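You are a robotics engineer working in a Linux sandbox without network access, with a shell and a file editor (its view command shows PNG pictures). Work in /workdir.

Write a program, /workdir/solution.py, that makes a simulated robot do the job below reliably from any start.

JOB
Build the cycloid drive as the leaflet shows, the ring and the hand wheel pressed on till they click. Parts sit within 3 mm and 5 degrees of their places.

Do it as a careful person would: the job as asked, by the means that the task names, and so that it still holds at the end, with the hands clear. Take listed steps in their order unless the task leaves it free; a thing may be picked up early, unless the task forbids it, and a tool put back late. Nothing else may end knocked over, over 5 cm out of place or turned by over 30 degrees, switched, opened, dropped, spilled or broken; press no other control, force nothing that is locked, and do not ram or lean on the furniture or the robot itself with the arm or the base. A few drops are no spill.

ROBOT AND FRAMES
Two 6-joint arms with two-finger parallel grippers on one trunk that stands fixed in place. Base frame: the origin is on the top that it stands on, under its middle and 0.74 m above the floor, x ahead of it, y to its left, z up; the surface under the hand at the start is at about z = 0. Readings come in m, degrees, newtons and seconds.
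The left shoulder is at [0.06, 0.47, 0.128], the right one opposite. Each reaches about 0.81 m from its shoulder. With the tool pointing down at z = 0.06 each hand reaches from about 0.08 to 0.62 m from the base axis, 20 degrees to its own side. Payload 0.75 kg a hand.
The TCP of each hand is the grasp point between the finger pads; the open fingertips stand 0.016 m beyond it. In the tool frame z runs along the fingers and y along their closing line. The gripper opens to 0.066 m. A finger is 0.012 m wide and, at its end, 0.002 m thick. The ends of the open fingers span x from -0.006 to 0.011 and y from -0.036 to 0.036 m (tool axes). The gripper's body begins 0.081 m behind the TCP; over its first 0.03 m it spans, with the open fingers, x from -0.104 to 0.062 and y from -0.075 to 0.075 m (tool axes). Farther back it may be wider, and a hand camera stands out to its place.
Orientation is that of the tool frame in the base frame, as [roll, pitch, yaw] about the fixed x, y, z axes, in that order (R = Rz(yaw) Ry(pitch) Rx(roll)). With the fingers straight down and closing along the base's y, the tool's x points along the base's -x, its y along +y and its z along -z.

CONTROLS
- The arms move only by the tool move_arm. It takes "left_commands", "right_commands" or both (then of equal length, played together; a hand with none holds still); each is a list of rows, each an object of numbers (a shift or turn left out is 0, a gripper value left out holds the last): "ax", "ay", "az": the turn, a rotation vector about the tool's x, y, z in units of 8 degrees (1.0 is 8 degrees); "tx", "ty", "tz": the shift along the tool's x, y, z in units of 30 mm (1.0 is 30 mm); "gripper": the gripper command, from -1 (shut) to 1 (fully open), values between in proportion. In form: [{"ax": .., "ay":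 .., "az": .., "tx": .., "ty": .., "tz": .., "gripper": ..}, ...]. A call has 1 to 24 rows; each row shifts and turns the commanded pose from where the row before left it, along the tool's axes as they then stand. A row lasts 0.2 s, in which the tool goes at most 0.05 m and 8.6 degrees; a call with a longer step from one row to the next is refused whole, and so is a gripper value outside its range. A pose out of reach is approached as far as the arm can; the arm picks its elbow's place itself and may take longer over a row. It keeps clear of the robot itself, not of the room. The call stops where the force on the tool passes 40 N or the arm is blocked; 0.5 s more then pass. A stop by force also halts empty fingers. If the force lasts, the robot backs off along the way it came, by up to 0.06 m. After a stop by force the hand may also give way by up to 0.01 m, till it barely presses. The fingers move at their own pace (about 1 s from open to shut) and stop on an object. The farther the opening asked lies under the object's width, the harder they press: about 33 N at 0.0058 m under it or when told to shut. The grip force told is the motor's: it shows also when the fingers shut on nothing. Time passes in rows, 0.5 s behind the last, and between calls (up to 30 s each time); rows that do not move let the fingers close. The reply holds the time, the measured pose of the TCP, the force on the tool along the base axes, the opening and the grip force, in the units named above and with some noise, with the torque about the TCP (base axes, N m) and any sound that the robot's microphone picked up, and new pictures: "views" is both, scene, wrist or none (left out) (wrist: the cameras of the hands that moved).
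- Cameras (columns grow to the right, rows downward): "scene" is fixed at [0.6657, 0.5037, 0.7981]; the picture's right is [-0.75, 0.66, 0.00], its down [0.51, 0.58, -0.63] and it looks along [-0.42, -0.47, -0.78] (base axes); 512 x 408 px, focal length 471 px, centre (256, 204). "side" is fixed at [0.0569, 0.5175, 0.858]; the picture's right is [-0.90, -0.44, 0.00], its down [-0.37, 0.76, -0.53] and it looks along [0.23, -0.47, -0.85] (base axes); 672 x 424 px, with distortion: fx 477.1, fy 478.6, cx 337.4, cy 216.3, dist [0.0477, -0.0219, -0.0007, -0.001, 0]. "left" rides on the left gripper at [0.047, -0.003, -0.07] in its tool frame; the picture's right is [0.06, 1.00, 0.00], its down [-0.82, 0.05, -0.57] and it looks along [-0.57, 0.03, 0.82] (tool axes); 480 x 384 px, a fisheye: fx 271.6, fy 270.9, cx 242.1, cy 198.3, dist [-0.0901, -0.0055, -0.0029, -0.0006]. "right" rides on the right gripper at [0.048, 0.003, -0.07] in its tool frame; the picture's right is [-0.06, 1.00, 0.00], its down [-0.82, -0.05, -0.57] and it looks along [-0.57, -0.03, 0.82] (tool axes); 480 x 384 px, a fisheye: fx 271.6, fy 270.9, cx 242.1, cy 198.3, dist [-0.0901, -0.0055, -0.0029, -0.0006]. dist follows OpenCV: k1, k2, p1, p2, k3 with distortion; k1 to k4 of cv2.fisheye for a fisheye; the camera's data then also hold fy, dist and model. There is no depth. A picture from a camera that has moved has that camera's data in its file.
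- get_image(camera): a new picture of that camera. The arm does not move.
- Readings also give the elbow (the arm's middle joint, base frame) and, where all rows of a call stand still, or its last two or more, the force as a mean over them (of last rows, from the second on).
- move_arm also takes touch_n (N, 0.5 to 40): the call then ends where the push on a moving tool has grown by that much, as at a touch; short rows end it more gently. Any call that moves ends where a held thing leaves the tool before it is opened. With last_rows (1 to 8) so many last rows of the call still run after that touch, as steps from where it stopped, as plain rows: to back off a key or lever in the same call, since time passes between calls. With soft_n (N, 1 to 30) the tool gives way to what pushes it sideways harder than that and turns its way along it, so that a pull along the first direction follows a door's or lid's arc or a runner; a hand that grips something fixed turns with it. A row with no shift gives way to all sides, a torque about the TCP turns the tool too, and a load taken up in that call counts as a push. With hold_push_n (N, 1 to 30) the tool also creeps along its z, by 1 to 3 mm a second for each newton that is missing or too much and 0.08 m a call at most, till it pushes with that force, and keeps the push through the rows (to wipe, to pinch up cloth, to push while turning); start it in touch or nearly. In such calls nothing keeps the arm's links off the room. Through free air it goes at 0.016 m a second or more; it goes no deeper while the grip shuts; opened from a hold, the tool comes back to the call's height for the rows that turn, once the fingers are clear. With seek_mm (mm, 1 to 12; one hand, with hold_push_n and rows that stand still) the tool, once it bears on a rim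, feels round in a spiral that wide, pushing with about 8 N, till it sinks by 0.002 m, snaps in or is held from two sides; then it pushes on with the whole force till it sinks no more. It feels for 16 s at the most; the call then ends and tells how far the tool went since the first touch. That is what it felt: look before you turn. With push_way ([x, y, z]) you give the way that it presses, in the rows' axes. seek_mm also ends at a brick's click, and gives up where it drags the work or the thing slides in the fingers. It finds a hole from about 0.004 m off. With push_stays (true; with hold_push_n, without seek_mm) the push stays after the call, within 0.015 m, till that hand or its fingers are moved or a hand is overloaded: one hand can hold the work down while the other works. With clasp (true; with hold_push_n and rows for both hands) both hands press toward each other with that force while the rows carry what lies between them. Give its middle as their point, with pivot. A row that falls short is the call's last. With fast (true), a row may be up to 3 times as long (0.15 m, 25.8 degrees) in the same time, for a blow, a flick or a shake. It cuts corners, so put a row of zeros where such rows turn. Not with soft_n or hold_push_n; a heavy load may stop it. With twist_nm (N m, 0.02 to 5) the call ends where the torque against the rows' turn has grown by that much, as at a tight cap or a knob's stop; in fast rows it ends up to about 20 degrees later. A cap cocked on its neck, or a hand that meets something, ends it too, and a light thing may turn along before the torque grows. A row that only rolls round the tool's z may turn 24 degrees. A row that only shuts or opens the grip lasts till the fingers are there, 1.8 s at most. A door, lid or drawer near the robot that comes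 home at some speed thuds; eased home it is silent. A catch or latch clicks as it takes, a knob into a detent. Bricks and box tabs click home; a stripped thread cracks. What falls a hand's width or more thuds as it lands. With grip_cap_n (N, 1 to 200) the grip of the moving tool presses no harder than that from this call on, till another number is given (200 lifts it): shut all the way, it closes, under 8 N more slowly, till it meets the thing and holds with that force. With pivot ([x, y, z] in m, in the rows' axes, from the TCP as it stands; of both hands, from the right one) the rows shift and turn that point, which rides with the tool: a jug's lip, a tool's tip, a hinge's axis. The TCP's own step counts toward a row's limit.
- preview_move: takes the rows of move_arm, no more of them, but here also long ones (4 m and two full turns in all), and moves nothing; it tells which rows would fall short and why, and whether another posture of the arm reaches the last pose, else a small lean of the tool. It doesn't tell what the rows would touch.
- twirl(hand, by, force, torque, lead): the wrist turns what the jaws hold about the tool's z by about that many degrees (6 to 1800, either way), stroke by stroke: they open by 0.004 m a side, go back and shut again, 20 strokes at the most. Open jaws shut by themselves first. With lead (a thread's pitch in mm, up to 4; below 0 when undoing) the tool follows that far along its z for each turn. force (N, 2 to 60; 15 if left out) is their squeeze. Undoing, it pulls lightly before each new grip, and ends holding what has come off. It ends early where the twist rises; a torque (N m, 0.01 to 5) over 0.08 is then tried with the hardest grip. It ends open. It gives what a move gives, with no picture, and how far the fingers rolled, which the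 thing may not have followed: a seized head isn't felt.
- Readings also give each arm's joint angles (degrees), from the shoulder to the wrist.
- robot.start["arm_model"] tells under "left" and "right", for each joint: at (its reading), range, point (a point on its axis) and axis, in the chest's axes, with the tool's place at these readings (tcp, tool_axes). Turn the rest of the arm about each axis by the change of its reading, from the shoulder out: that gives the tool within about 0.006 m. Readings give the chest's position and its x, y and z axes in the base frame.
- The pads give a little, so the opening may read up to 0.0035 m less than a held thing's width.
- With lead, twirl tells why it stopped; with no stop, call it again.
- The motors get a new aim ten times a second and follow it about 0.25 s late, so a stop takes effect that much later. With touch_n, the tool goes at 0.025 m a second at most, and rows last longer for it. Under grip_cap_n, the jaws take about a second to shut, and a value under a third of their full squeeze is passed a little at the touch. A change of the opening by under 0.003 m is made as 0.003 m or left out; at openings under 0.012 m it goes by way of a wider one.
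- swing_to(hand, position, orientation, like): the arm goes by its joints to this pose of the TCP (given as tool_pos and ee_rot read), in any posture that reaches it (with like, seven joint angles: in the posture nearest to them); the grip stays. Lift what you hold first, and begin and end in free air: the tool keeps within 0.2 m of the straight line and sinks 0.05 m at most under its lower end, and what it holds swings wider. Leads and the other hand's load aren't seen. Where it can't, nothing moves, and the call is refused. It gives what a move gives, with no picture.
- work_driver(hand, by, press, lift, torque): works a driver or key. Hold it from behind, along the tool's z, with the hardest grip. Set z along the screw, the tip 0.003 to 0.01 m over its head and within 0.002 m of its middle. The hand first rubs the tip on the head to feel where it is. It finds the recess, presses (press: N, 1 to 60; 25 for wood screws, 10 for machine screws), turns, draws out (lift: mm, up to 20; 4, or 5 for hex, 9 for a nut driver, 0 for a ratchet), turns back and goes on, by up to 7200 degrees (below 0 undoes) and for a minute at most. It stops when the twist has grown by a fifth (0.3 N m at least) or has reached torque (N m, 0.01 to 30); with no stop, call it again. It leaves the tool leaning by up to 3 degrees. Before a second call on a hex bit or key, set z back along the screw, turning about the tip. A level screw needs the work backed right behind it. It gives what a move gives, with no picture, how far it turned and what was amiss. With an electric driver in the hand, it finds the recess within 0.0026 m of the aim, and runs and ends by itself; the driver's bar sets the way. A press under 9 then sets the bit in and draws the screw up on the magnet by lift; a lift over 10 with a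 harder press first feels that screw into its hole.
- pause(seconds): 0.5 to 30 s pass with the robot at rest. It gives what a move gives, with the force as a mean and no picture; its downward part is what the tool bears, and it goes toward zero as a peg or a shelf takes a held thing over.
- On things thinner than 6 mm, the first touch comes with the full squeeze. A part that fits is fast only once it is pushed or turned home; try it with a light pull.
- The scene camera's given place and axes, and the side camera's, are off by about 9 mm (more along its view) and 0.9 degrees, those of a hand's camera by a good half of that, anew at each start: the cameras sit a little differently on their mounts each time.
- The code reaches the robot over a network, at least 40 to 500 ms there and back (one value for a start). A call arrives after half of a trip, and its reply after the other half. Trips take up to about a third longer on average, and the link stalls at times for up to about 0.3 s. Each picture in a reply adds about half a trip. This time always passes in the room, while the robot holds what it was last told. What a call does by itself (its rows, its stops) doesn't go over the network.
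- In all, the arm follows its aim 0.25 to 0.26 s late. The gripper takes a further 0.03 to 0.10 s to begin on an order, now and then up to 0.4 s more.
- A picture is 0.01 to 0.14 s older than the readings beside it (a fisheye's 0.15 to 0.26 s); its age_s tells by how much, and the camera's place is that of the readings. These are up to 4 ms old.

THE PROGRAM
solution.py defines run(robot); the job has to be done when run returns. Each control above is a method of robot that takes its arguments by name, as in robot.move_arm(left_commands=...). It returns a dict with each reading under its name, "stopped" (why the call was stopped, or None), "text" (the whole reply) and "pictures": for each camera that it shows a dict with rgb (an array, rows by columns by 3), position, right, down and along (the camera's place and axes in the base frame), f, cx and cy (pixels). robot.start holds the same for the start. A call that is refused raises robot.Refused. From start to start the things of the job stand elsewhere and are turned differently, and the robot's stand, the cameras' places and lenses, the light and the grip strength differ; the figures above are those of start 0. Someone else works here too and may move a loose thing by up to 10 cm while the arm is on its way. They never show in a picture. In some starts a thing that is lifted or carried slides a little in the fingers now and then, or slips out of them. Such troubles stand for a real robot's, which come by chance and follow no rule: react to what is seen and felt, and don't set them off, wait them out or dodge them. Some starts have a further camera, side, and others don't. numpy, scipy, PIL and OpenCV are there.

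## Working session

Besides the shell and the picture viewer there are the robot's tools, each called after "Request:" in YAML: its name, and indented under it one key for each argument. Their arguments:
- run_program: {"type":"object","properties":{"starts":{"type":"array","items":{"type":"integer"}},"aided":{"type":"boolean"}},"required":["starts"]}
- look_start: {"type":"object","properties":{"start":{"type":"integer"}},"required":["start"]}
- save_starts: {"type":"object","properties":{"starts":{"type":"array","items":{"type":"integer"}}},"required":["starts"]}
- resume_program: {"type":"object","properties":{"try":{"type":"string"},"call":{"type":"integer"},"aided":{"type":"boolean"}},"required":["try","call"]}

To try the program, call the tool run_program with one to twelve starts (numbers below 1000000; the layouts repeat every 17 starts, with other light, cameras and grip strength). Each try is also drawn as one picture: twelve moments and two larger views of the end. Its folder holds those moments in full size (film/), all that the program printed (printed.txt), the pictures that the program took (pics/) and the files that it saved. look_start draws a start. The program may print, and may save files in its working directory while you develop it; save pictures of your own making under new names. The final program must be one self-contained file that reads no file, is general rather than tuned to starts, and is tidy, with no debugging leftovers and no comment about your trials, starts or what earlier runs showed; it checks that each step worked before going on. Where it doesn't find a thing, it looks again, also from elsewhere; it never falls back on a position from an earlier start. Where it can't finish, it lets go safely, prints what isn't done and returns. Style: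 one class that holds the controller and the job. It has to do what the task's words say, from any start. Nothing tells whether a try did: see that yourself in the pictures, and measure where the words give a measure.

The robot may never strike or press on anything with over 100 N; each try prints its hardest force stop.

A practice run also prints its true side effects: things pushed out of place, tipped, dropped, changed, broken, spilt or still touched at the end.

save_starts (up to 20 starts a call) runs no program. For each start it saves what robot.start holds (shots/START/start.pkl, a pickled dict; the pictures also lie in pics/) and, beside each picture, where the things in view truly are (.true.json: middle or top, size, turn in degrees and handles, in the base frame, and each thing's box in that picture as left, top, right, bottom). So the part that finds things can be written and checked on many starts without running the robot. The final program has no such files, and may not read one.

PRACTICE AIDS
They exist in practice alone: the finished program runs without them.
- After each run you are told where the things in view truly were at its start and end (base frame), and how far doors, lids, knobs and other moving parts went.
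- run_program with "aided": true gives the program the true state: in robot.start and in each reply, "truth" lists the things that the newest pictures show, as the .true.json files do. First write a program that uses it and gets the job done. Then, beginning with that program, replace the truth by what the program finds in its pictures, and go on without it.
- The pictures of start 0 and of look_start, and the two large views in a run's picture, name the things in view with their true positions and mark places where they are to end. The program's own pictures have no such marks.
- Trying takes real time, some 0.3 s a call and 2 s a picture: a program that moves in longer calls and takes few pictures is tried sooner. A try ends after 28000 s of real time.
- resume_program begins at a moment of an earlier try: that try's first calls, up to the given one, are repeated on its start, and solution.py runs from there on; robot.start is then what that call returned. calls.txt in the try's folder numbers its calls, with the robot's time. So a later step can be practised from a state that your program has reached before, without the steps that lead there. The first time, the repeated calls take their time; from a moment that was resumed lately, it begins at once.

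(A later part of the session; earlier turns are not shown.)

```bash
cd /workdir; cat dev/p3_class.py
```

```text
class Trouble(Exception):
    """A step did not work out; the text says how."""


class CycloidBuilder:
    """The controller of both arms and the job."""

    def __init__(self, robot):
        self.robot = robot
        self.arms = []
        for i, hand in enumerate(HANDS):
            start = read_pose(robot.start, hand)
            self.arms.append(Record(
                name=hand, terms=slice(i * ARM_TERMS, (i + 1) * ARM_TERMS), command=start, held=None, parked=False,
                mount=inv(start) @ view_of(robot.start['pictures'][hand]).T, calibrated=False, anchored=False,
                lead=np.zeros((6, 2)), lead_doubt=np.array([np.diag([b / 4, b / 4]) ** 2 for b in DEAD_BAND])))
        self.clicked = False    # whether the part that is being put in has clicked
        self.note(robot.start)
        # The unknowns of the calibration: both arms' terms, then x, y and yaw of each mark.
        self.first_guess = np.zeros(2 * ARM_TERMS)
        self.first_doubt = np.tile(ARM_DOUBT, 2)
        self.terms = self.first_guess.copy()
        self.doubt = np.diag(self.first_doubt ** 2)
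        self.sightings = []
        self.leaflet = None
        self.base = None
        self.loose = []         # parts on the table
        self.rests = []         # the stands from which parts were taken
        self.built = []         # parts on the base, with their poses in its frame
        self.flops = []         # the arms and leans of the last tries to take a part, if they failed
        self.surveys = self.presses = 0
        self.rocked = 0.        # how far the cam has been turned aside on purpose
        self.ready = self.base_lost = self.upset = self.cam_true = False

    # ------------------------------------------------------------ calibration

    def tool(self, arm, q=None):
        """The true pose of the tool at these joint readings."""
        q = arm.q if q is None else q
        return chain(arm.name, q + misreading(arm.name, q) @ self.terms[arm.terms][:12])[0]

    def mount(self, arm):
        return arm.mount @ twist(self.terms[arm.terms][12:])

    def aim(self, arm, T):
        """The joint readings at which the tool truly has this pose."""
        q = joints_for(arm.name, T)
        return q - misreading(arm.name, q - self.terms[arm.terms][:6]) @ self.terms[arm.terms][:12]

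    def new_mark(self, T, height, level_doubt, yaw_doubt):
        """Adds a thing that stands still near T to the unknowns."""
        mark = Record(terms=slice(len(self.terms), len(self.terms) + 3), height=height)
        place, doubt = [T[0, 3], T[1, 3], yaw_of(T)], np.array([level_doubt, level_doubt, yaw_doubt])
        self.terms, self.first_guess = np.r_[self.terms, place], np.r_[self.first_guess, place]
        self.first_doubt = np.r_[self.first_doubt, doubt]
        self.doubt = np.pad(self.doubt, (0, 3))
        self.doubt[mark.terms, mark.terms] = np.diag(doubt ** 2)
        return mark

    def expect(self, arm, q, mark):
        """Pose of a mark (None: the tool) in the camera's frame, and how it depends on the unknowns."""
        errors = misreading(arm.name, q)
        q = q + errors @ self.terms[arm.terms][:12]
        tool = chain(arm.name, q)[0]
        camera = tool @ self.mount(arm)
        T = tool if mark is None else flat(*self.terms[mark.terms], mark.height)
        J = np.zeros((6, len(self.terms)))
        own, axes = J[:, arm.terms], camera[:3, :3]
        own[:3, 12:15], own[3:, 15:] = -axes, -axes
        own[:3, 15:] = -np.cross(axes.T, T[:3, 3] - camera[:3, 3]).T
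        if mark is not None:
            own[:, :12] = -joint_effects(arm.name, q, T[:3, 3]) @ errors
            J[[0, 1, 5], mark.terms] = np.eye(3)
        return inv(camera) @ T, np.kron(np.eye(2), T[:3, :3].T) @ J

    def learn(self, view, mark, fit, rounds=1, unturned=False):
        """Adds a fit to the sightings; if unturned, without what it says about the thing's yaw."""
        doubt = spread(0.1, 0.1, 0.08, 0.08) if mark is None else UNMODELLED + unturned * spread(0.5, 2, 1, 1000)
        self.sightings.append((view.arm, view.q, mark, sighting(fit, doubt)))
        if unturned:
            self.sightings[-1][3].T = fit.T @ flat(yaw=self.terms[mark.terms][2] - yaw_of(view.T @ fit.T))
            self.sightings[-1][3].rest *= 0
        self.solve(rounds)
        self.place_view(view)

    def solve(self, rounds):
        """Solves for all unknowns from all sightings, giving little weight to those that disagree."""
        for _ in range(rounds):
            rows, misses = [], []
            for arm, q, mark, seen in self.sightings:
                T, J = self.expect(arm, q, mark)
                miss = seen.root @ untwist(inv(seen.T) @ T) + seen.rest
                weight = 1 / np.sqrt(1 + miss @ miss / 20) if seen.settled else 1
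                rows.append(weight * seen.root @ J)
                misses.append(weight * miss)
                seen.settled = True
            J, stiffness = np.vstack(rows), 1 / self.first_doubt ** 2
            self.doubt = np.linalg.inv(J.T @ J + np.diag(stiffness))
            self.terms -= self.doubt @ (J.T @ np.concatenate(misses) + stiffness * (self.terms - self.first_guess))

    def place_view(self, view):
        view.mount = self.mount(view.arm)
        view.T = self.tool(view.arm, view.q) @ view.mount
        return view

    def calibrate_mount(self, arm):
        """Finds where the camera sits on the hand from the outline of the open fingers."""
        view = self.look(arm)
        edges, guess = finger_edges(view.gap), inv(view.mount)
        shifts = lattice(*[np.arange(-13.5, 14, 1.5) * MM] * 3)
        guess = guess @ pose(shifts[edge_scores(view, edges, guess, shifts, 2.5).argmax()])
        fit = fit_pose(view, lambda T: edges, guess, spread(5, 5, 0.6, 0.6), (10, 6, 4, 3, 2, 2))
        if fit is None or fit.share < 0.6:
            raise Trouble(f'the {arm.name} camera does not show its fingers clearly')
        self.learn(view, None, fit, rounds=3)

    def calibrate(self, arm):
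        """Looks at the base from many sides, which shows how the arm's joints are misread."""
        tours = zip(np.linspace(-150, 150, 9), (0, 18, -18) * 3, (0.19, 0.16, 0.22) * 3)
        good = 0
        for roll, side, distance in sorted(tours, key=lambda tour: tour[0] * -np.sign(arm.q[5] + 1e-9)):
            viewpoint = self.viewpoint(arm, self.base.T[:3, 3], distance, roll * DEG, side * DEG)
            if viewpoint.cost < np.inf:
                self.travel(arm, viewpoint.T, FULL_GAP)
                good += self.see_base(self.look(arm))
        if good < 4:
            raise Trouble(f'the {arm.name} camera hardly sees the base')
        arm.calibrated = True

    # ------------------------------------------------------------ moving

    def note(self, reply):
        for arm in self.arms:
            arm.q = joints_for(arm.name, read_pose(reply, arm.name))
            arm.gap, arm.joints = reply[arm.name + '_finger_gap'], reply[arm.name + '_joint angles']
        heard = ''.join(line for line in reply.get('text', '').split('\n') if line.startswith('heard'))
        self.clicked |= 'snap' in heard or 'click' in heard

    def send(self, arm, rows, **options):
        try:
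            reply = self.robot.move_arm(**{arm.name + '_commands': rows}, **options)
        except self.robot.Refused as refusal:
            raise Trouble(f'a move was refused: {refusal}')
        self.note(reply)
        if reply['stopped']:
            self.lose_track(arm)
        return reply

    def lose_track(self, arm):
        """After the robot has moved its own aim, counts it from where the arm stands."""
        arm.command, arm.anchored = chain(arm.name, arm.q)[0], False

    def anchor(self, arm):
        """Gives the robot its aim outright, in free air: rows only shift it, and their errors add up."""
        T = chain(arm.name, arm.q + friction(arm.name, arm.q)[:, 0])[0]
        turn = Rotation.from_matrix(T[:3, :3]).as_euler('xyz', degrees=True)
        try:
            reply = self.robot.swing_to(hand=arm.name, position=T[:3, 3].tolist(), orientation=turn.tolist(),
                                        like=list(arm.joints))
        except self.robot.Refused:
            return
        self.note(reply)
        arm.command, arm.anchored = T, not reply['stopped']

    def drive(self, arm, goals, speed=0.04, gap=None, free=True):
        """Moves through joint goals. The command leads each joint by its friction, then eases off so
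        that nothing creeps. What the joints miss in free air corrects the lead."""
        path, ways = [arm.q], []
        for goal in goals:
            poses = [chain(arm.name, q)[0] for q in np.linspace(path[-1], goal, 5)]
            steps = np.array([untwist(inv(A) @ B) for A, B in zip(poses, poses[1:])]).reshape(4, 2, 3)
            count = int((4 * np.linalg.norm(steps, axis=2) / [speed, 7.5 * DEG]).max()) + 1
            shares = np.arange(1, count + 1) / count
            shares = np.r_[shares[:-1], 1 - 0.3 / count, 1] if count > 2 else shares
            change = goal - path[-1]
            path += list(path[-1] + shares[:, None] * change)
            ways += [np.sign(change) * (abs(change) > 0.04 * DEG)] * len(shares)
        bias, band = np.array([friction(arm.name, q) + arm.lead for q in path[1:]]).transpose(2, 0, 1)
        commands = path[1:] + bias + ways * band
        commands[:-1] += (np.diff(path, axis=0)[:-1] / 0.2 * LAG).clip(-DEG, DEG)
        commands = list(commands)
        commands += [commands[-1], commands[-1], path[-1] + bias[-1]]
        rows = []
        for q in commands:
            start, end = arm.command, chain(arm.name, q)[0]
            step = untwist(inv(start) @ end)
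            count = int(max(np.linalg.norm(step[:3]) / 0.048, np.linalg.norm(step[3:]) / (8.4 * DEG))) + 1
            poses = [start @ twist(step * i / count) for i in range(count + 1)]
            rows += [row_between(A, B) for A, B in zip(poses, poses[1:])]
            arm.command = end
        if gap is not None:
            rows[0]['gripper'] = min(2 * gap / FULL_GAP - 1, 1.)
        for i in range(0, len(rows), 24):
            reply = self.send(arm, rows[i:i + 24])
            if reply['stopped']:
                raise Trouble(f'the {arm.name} arm was stopped: {reply["stopped"]}')
        if free and arm.anchored:
            self.adapt_lead(arm, ways[-1], path[-1] - arm.q, np.linalg.norm(path[-1] - path[0]))

    def adapt_lead(self, arm, ways, misses, travelled):
        for lead, doubt, way, miss, usual in zip(arm.lead, arm.lead_doubt, ways, misses, DEAD_BAND):
            doubt += np.eye(2) * (usual * (0.02 + 0.15 * min(travelled, 1))) ** 2
            if way:
                gain = doubt @ [1, way] / ([1, way] @ doubt @ [1, way] + (DEG * (0.14 + min(travelled, 0.3))) ** 2)
                lead[:] = (lead + gain * miss).clip(-0.6 * usual, 0.6 * usual)
                doubt -= np.outer(gain, [1, way] @ doubt)

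    def nearest(self, arm, T, point, height=0.):
        """Joints that bring a point of the tool to its place at pose T, and what it misses now. The heavy
        joints can't make small steps well: where it will do they stay, and the wrist makes up for them."""
        goal = self.aim(arm, T)
        effects = joint_effects(arm.name, joints_for(arm.name, T), carry(T, point))
        miss = effects @ (goal - arm.q)
        for staying in ([0, 1, 2], [0, 2], [0]):
            change = np.zeros(6)
            change[staying] = (arm.q - goal)[staying]
            change[3:] = -np.linalg.solve(effects[[0, 1, 5], 3:], (effects @ change)[[0, 1, 5]])
            left = effects @ change
            if abs(left[2]) < max(0.8 * height, 0.5 * MM) and np.linalg.norm(left[3:]) < 0.6 * DEG:
                return goal + change, miss
        return goal, miss

    def settle(self, arm, T, point=TIP, level=0.5 * MM, height=1.2 * MM, tries=12):
        """Brings a point of the tool to its place at pose T. Each try lands a little off, by chance,
        so the longer it takes, the less closely it has to land."""
        for slack in 1 + 0.13 * np.arange(tries):
            goal, miss = self.nearest(arm, T, point, height)
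            if max(np.hypot(*miss[:2]) / level, abs(miss[2]) / height, np.linalg.norm(miss[3:]) / DEG) < slack:
                return
            self.drive(arm, [goal], speed=0.015)

    def grip(self, arm, gap, force=200):
        self.send(arm, [{'gripper': min(2 * gap / FULL_GAP - 1, 1.)}], grip_cap_n=force)

    def summit(self):
        """The height of what is built so far."""
        return max([PIN_TOP * MM] + [top_of(part.kind, part.seat) for part in self.built])

    def assembly(self):
        """The kinds and poses of the base and its parts, from the bottom up."""
        return [(BASE, self.base.T)] + [(part.kind, self.base.T @ part.seat) for part in self.built]

    def on_base(self, place):
        return (abs(carry(inv(self.base.T), [*place, 0])[:2]) < 0.062).all()

    def clearance(self, arm, T, gap, spared=()):
        """The least room round the hand and its load at this pose, less a margin for the bulky part."""
        fine = finger_points(gap)
        if arm.held:
            rim = np.c_[round_of(10, arm.held.kind.radius * MM), np.zeros(10)]
            fine = np.vstack([fine, carry(arm.held.in_hand, rim)])
        waist, lean = joints_for(arm.name, T)[:2]
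        elbow = SHOULDER[arm.name] + about_z(waist) @ about_y(lean)[:, 2] * UPPER_ARM[2]
        points = np.vstack([elbow, carry(T, HAND_BULK), carry(T, fine)])
        margin = np.r_[np.full(1 + len(HAND_BULK), 0.012), np.zeros(len(fine))]
        room = np.minimum(np.where(margin > 0, points[:, 2], 1.), ASIDE - abs(points[:, 1]))
        room = np.minimum(room, (np.linalg.norm(points[:, None] - POST[:, :3], axis=2) - POST[:, 3]).min(1))
        if self.leaflet is not None:
            distances = behind_leaflet(carry(inv(self.leaflet), points))
            room = np.min([room, distances.max(1) - 0.004, -distances[:, 1]], 0)
        posts = [(*SHOULDER[hand][:2], 0.068, 0.18) for hand in HANDS]
        posts += [(*thing.T[:2, 3], thing.kind.radius * MM, top_of(thing.kind, thing.T))
                  for thing in self.loose if not any(thing is other for other in spared)]
        if self.base is not None:
            outside = (abs(carry(inv(self.base.T), points)[:, :2]) - 0.062).max(1)
            off_base = np.minimum(np.maximum(outside, points[:, 2] - PLATE * MM), np.maximum(
                np.linalg.norm(points[:, :2] - self.base.T[:2, 3], axis=1) - 0.055, points[:, 2] - self.summit()))
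            working = any(self.base is other for other in spared)
            room = np.minimum(room, np.where(working & (margin == 0), 1., off_base))
        posts = np.array(posts)
        beside = np.linalg.norm(points[:, None, :2] - posts[:, :2], axis=2) - posts[:, 2]
        return (np.minimum(room, np.maximum(beside, points[:, 2:] - posts[:, 3]).min(1)) - margin).min()

    def strain(self, arm, T, gap, spared=(), least=0.001):
        """What a pose costs: infinite if it is out of reach or hits something, else the less the roomier."""
        stretch = np.linalg.norm(wrist_of(arm.name, T))
        if stretch > REACH:
            return np.inf
        q = self.aim(arm, T)
        slack = np.minimum(q - JOINT_LOW, JOINT_HIGH - q).min()
        room = self.clearance(arm, T, gap, spared) - least if slack > 0 else 0
        if room <= 0:
            return np.inf
        return (3 * ramp(stretch, REACH - 0.035, REACH) ** 2 + 2 * ramp(-slack, -12 * DEG, 0)
                + 6 * ramp(-room, -0.015, 0) ** 2 + ramp(-room, -0.04, 0))

    def aloft(self, arm, q, height, radius):
        """The joints with the tool at least that high and drawn in to that distance from the shoulder."""
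        T = self.tool(arm, q)
        T[2, 3] = max(T[2, 3], height)
        wrist = wrist_of(arm.name, T)
        radius = min(radius, np.sqrt(max((REACH - 0.005) ** 2 - wrist[2] ** 2, 0.04)))
        T[:2, 3] -= wrist[:2] * max(0, 1 - radius / np.hypot(*wrist[:2]))
        return self.aim(arm, T)

    def travel(self, arm, T, gap=None):
        """Takes the hand through free air to a pose, with the other arm out of the way."""
        for other in self.arms:
            if other is not arm:
                self.park(other)
        arm.parked = False
        self.fly(arm, self.aim(arm, T), gap)

    def fly(self, arm, goal, gap=None):
        def room(q):
            return self.clearance(arm, self.tool(arm, q), max(arm.gap, gap or 0))

        enough = min(room(arm.q), room(goal), 0.02 if arm.calibrated else 0.04) - 0.003
        routes = [[goal]] + [[self.aloft(arm, q, height, radius) for q in (arm.q, goal)] + [goal]
                             for radius, height in product((1, 0.4, 0.3), (0.12, 0.2, 0.3))]
        rooms = []
        for route in routes:
            rooms.append(min(room(q) for a, b in zip([arm.q] + route, route) for q in np.linspace(a, b, 14)))
            if rooms[-1] >= enough:
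                break
        self.drive(arm, routes[int(np.argmax(rooms))], 0.022 if arm.held else 0.04, gap)
        self.anchor(arm)

    def station(self, arm, bearing, radius, height, lean):
        """A pose high over the table, at a bearing from straight ahead toward the other arm."""
        yaw = bearing * (1 if arm.name == 'right' else -1)
        return flat(*SHOULDER[arm.name][:2], yaw) @ pose((radius, 0, height), (0, -lean, 0)) @ DOWN

    def park(self, arm):
        if not arm.parked:
            self.fly(arm, self.aim(arm, self.station(arm, 0, 0.24, 0.22, 0)))
            arm.parked = True

    def viewpoint(self, arm, target, distance, roll, side=0.):
        """A safe pose with about this roll of the hand, from which the camera has the target in plain sight."""
        to_target = target - SHOULDER[arm.name]
        sight = self.mount(arm)[:3, 3] + distance * np.array([-0.26, 0, 0.966])
        best = Record(cost=np.inf, arm=arm)
        for lean, turn in product(np.arange(-10, 51, 10) * DEG, (0, -20 * DEG, 20 * DEG)):
            T = (pose(target, (0, 0, np.arctan2(to_target[1], to_target[0]))) @ pose(turn=(side, -lean, 0))
                 @ DOWN @ flat(yaw=roll + turn) @ pose(-sight))
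            cost = self.strain(arm, T, FULL_GAP, least=0.01 if arm.calibrated else 0.025) + 2 * (abs(lean) + abs(turn))
            if cost < best.cost:
                best.cost, best.T = cost, T
        return best

    # ------------------------------------------------------------ seeing

    def look(self, arm):
        reply = self.send(arm, [{'tx': 0.}], views='wrist')
        view = view_of(reply['pictures'][arm.name])
        view.hand, view.arm, view.q, view.gap = arm.name, arm, arm.q, arm.gap
        return self.place_view(view)

    def look_round(self, target, distance):
        """Gives views of a place from three sides, one by one, with whichever arm is better placed."""
        for roll, side in ((0, 0), (110, 15), (-110, -15)):
            options = [self.viewpoint(arm, target, distance, roll * DEG, side * DEG) for arm in self.arms]
            best = min(options, key=lambda option: option.cost + 2 * option.arm.parked)
            if best.cost < np.inf:
                self.travel(best.arm, best.T, FULL_GAP)
                yield self.look(best.arm)

    def outline(self, view, thing):
        """The outline of a thing in a view, less what the base, its parts and the part in the hand hide."""
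        shape, others = thing.kind.shape, []
        if thing is self.base:
            shape = shape + SHAFT_END * any(part.kind is CAM for part in self.built)
            others = [(part.kind.shape, part.seat, True) for part in self.built]
        elif thing.place != 'table':
            shape, base = whole(thing.kind) if thing.place == 'fallen' else shape, inv(view.T) @ self.base.T
            others = [(part.kind.shape, base @ part.seat, False) for part in self.built if part is not thing]
            others.append((BASE.shape, base, False))
        if view.arm.held and view.arm.held is not thing:
            others.append((view.arm.held.kind.shape, inv(view.mount) @ view.arm.held.in_hand, False))
        return outline_in(view, shape, others)

    def measure(self, view, thing, least=0.55):
        """Refines the pose of a thing that stands where its mark has it. Tells whether it was there."""
        if thing.place == 'fallen':
            return self.follow([view], thing, spread(1.5, 1.5, 3, 3), 6) > 0.45
        guess, J = self.expect(view.arm, view.q, thing.mark)
        doubt = J @ self.doubt @ J.T + UNMODELLED
        unsure = np.sqrt(np.trace(doubt[:3, :3]) + doubt[5, 5] * (thing.kind.radius * MM) ** 2)
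        span = np.clip(2 * unsure * view.f[0] / np.linalg.norm(guess[:3, 3]), 4, 16)
        fit = fit_pose(view, self.outline(view, thing), guess, doubt, np.geomspace(span, 2, 5))
        return self.accept(view, thing, fit, thing.mark, least)

    def accept(self, view, thing, fit, mark, least=0.55):
        if fit is None or fit.share < least:
            return False
        self.learn(view, mark, fit, rounds=1 if view.arm.calibrated else 4)
        thing.mark, thing.T = mark, turned_like(view.T @ fit.T, thing.T, thing.kind.period)
        return True

    def follow(self, views, thing, doubt, span):
        """Refines the pose of a fallen part, view by view. Gives the mean share of its edges found."""
        shares = []
        for view in views:
            fit = fit_pose(view, self.outline(view, thing), inv(view.T) @ thing.T, doubt, np.geomspace(span, 2, 4))
            shares.append(fit.share if fit else 0.4)
            if shares[-1] > 0.4:
                thing.T = view.T @ fit.T
                doubt = np.linalg.inv(np.linalg.inv(doubt) + fit.root.T @ fit.root) + spread(0.7, 0.7, 1, 1)
        return np.mean(shares)

    def recognise(self, view, thing, x, y):
        """The best fit of a thing near a place, however it is turned."""
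        kind, outline = thing.kind, self.outline(view, thing)
        period = TURN / 4 if kind is BASE else kind.period
        count = int(period * kind.radius / 4.5) + 1
        guess = inv(view.T) @ flat(x, y, yaw_of(thing.T), thing.foot)
        found = search(view, outline, guess, 12 * MM, (np.arange(count) - count // 2) * period / count)
        found = found[:8 if kind.name == 'cam' else 1]
        if kind is BASE:
            found = [T @ flat(yaw=i * period) for T in found for i in range(4)]
        doubt = spread(4, 1.5, 0.4, 20 if period else 0.1) if view.arm.calibrated else spread(8, 12, 4, 8)
        span = max(4, (3 if view.arm.calibrated else 7) * MM * view.f[0] / np.linalg.norm(guess[:3, 3]))
        fits = [fit_pose(view, outline, T, doubt, np.geomspace(span, 2, 6)) for T in found]
        return max(filter(None, fits), key=lambda fit: fit.share, default=None)

    def candidates(self, view, kind, area, known=()):
        """The loose parts of a kind that a view shows within an area, or where known ones were, best first."""
        places = [row for row in spots([view], kind, area, self.leaflet)[:8] if row[0] > 0.5]
        found = []
        for score, x, y, foot in [(*row, kind.lies * MM) for row in places] + [(1, *t.T[:2, 3], t.foot) for t in known]:
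            if self.on_base((x, y)):
                continue
            thing = Record(kind=kind, place='table', T=flat(x, y), foot=foot)
            fit = self.recognise(view, thing, x, y)
            if fit and fit.share > 0.55:
                thing.T = view.T @ fit.T
                thing.foot = kind.lies * MM * (thing.T[2, 3] > kind.lies * MM / 2)
                found.append(Record(thing=thing, view=view, fit=fit, score=score * fit.share))
        found.sort(key=lambda seen: -seen.fit.share)
        return [seen for i, seen in enumerate(found)
                if all(apart(seen.thing.T, other.thing.T) > 0.014 for other in found[:i])]

    def restock(self, view, kind, near):
        """Updates the loose parts of a kind round a place from a view. Gives those that it shows."""
        shown = []
        close = [thing for thing in self.loose if thing.kind is kind and apart(thing.T, near) < 0.014]
        for seen in self.candidates(view, kind, near[:2, 3] + [[-0.13], [0.13]], close):
            known = [thing for thing in self.loose if thing.kind is kind and apart(thing.T, seen.thing.T) < 0.014]
            thing = known[0] if known else seen.thing
            if seen.fit.share > (0.6 if known else 0.7):
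                thing.foot = seen.thing.foot
                self.accept(view, thing, seen.fit, self.new_mark(seen.thing.T, thing.foot, 0.05, 0.3))
                self.loose += [] if known else [thing]
                shown.append(thing)
        return shown

    def see_base(self, view, anew=False):
        """Updates the base's pose from a view. Anew: it may have shifted since it was last seen."""
        base = self.base
        if anew:
            base.mark = self.new_mark(base.T, 0., 3 * MM, 2 * DEG)
        if self.measure(view, base):
            return True
        for _, x, y in base_spots(view, base.T[:2, 3] + [[-0.13], [0.13]], self.leaflet)[:2]:
            fit = self.recognise(view, base, x, y)
            if fit and fit.share > 0.65:
                return self.accept(view, base, fit, self.new_mark(view.T @ fit.T, 0., 0.05, 0.3))
        return bool(self.built) and self.measure(view, base, 0.45)      # parts on it make its pins hard to see

    def survey(self, arm):
        """Pictures of the arm's half of the table from high up; each time with the hand turned another way."""
        roll = flat(yaw=(0, 50, -50)[self.surveys // 2 % 3] * DEG)
        self.surveys += 1
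        views = []
        for bearing, radius, lean in STATIONS:
            T = self.station(arm, bearing * DEG, radius, 0.25, lean * DEG)
            self.travel(arm, T @ roll if self.strain(arm, T @ roll, FULL_GAP, least=0.02) < np.inf else T, FULL_GAP)
            views.append(self.look(arm))
        return views

    def find_base(self, views):
        if self.base is None:
            self.base = Record(kind=BASE, place='table', T=flat(1, 0), foot=0.)
        found = [(*row, view) for view in views for row in base_spots(view, TABLE, self.leaflet)[:2]]
        found.sort(key=lambda row: -row[0])
        fits = [(self.recognise(view, self.base, x, y), view) for _, x, y, view in found[:5]]
        fits = sorted((entry for entry in fits if entry[0]), key=lambda entry: -entry[0].good.sum() * entry[0].share)
        for fit, view in fits:
            if self.accept(view, self.base, fit, self.new_mark(view.T @ fit.T, 0., 0.1, 0.3)):
                return
        raise Trouble('the base is not in sight')

    def regain_base(self):
        """Looks for the base round its last place, then all over the table."""
        if not any(self.see_base(view, anew=True) for view in self.look_round(self.base.T[:3, 3], 0.26)):
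            self.find_base([view for arm in self.arms for view in self.survey(arm)])
        self.base_lost = False

    def take_stock(self, views):
        """Lists the loose parts that the views show. Those seen by both arms tie the arms' frames together."""
        self.loose = []
        for kind in PARTS:
            groups = []
            for seen in (seen for view in views for seen in self.candidates(self.place_view(view), kind, TABLE)):
                group = next((group for group in groups if apart(group[0].thing.T, seen.thing.T) < 0.02), None)
                groups.append([seen]) if group is None else group.append(seen)
            groups.sort(key=lambda group: -sum(seen.score ** 3 for seen in group))
            for group in groups[:len(self.seats(kind))]:
                group.sort(key=lambda seen: seen.score)
                thing = group[-1].thing
                mark = self.new_mark(thing.T, thing.foot, 0.05, 0.3)
                for seen in group:
                    if seen.score > 0.7:
                        self.learn(seen.view, mark, seen.fit, rounds=0, unturned=True)
                thing.mark = mark
                self.loose.append(thing)
        self.solve(2)
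        for thing in self.loose + [self.base]:
            thing.T = flat(*self.terms[thing.mark.terms], thing.foot)

    def get_ready(self):
        for arm in self.arms:
            self.anchor(arm)
            self.calibrate_mount(arm)
        views = [view for arm in self.arms for view in self.survey(arm)]
        self.leaflet = find_leaflet(views)
        self.find_base(views)
        for arm in self.arms[::-1]:
            self.calibrate(arm)
        self.leaflet = find_leaflet([self.place_view(view) for view in views])
        self.take_stock(views)
        self.ready = True
```

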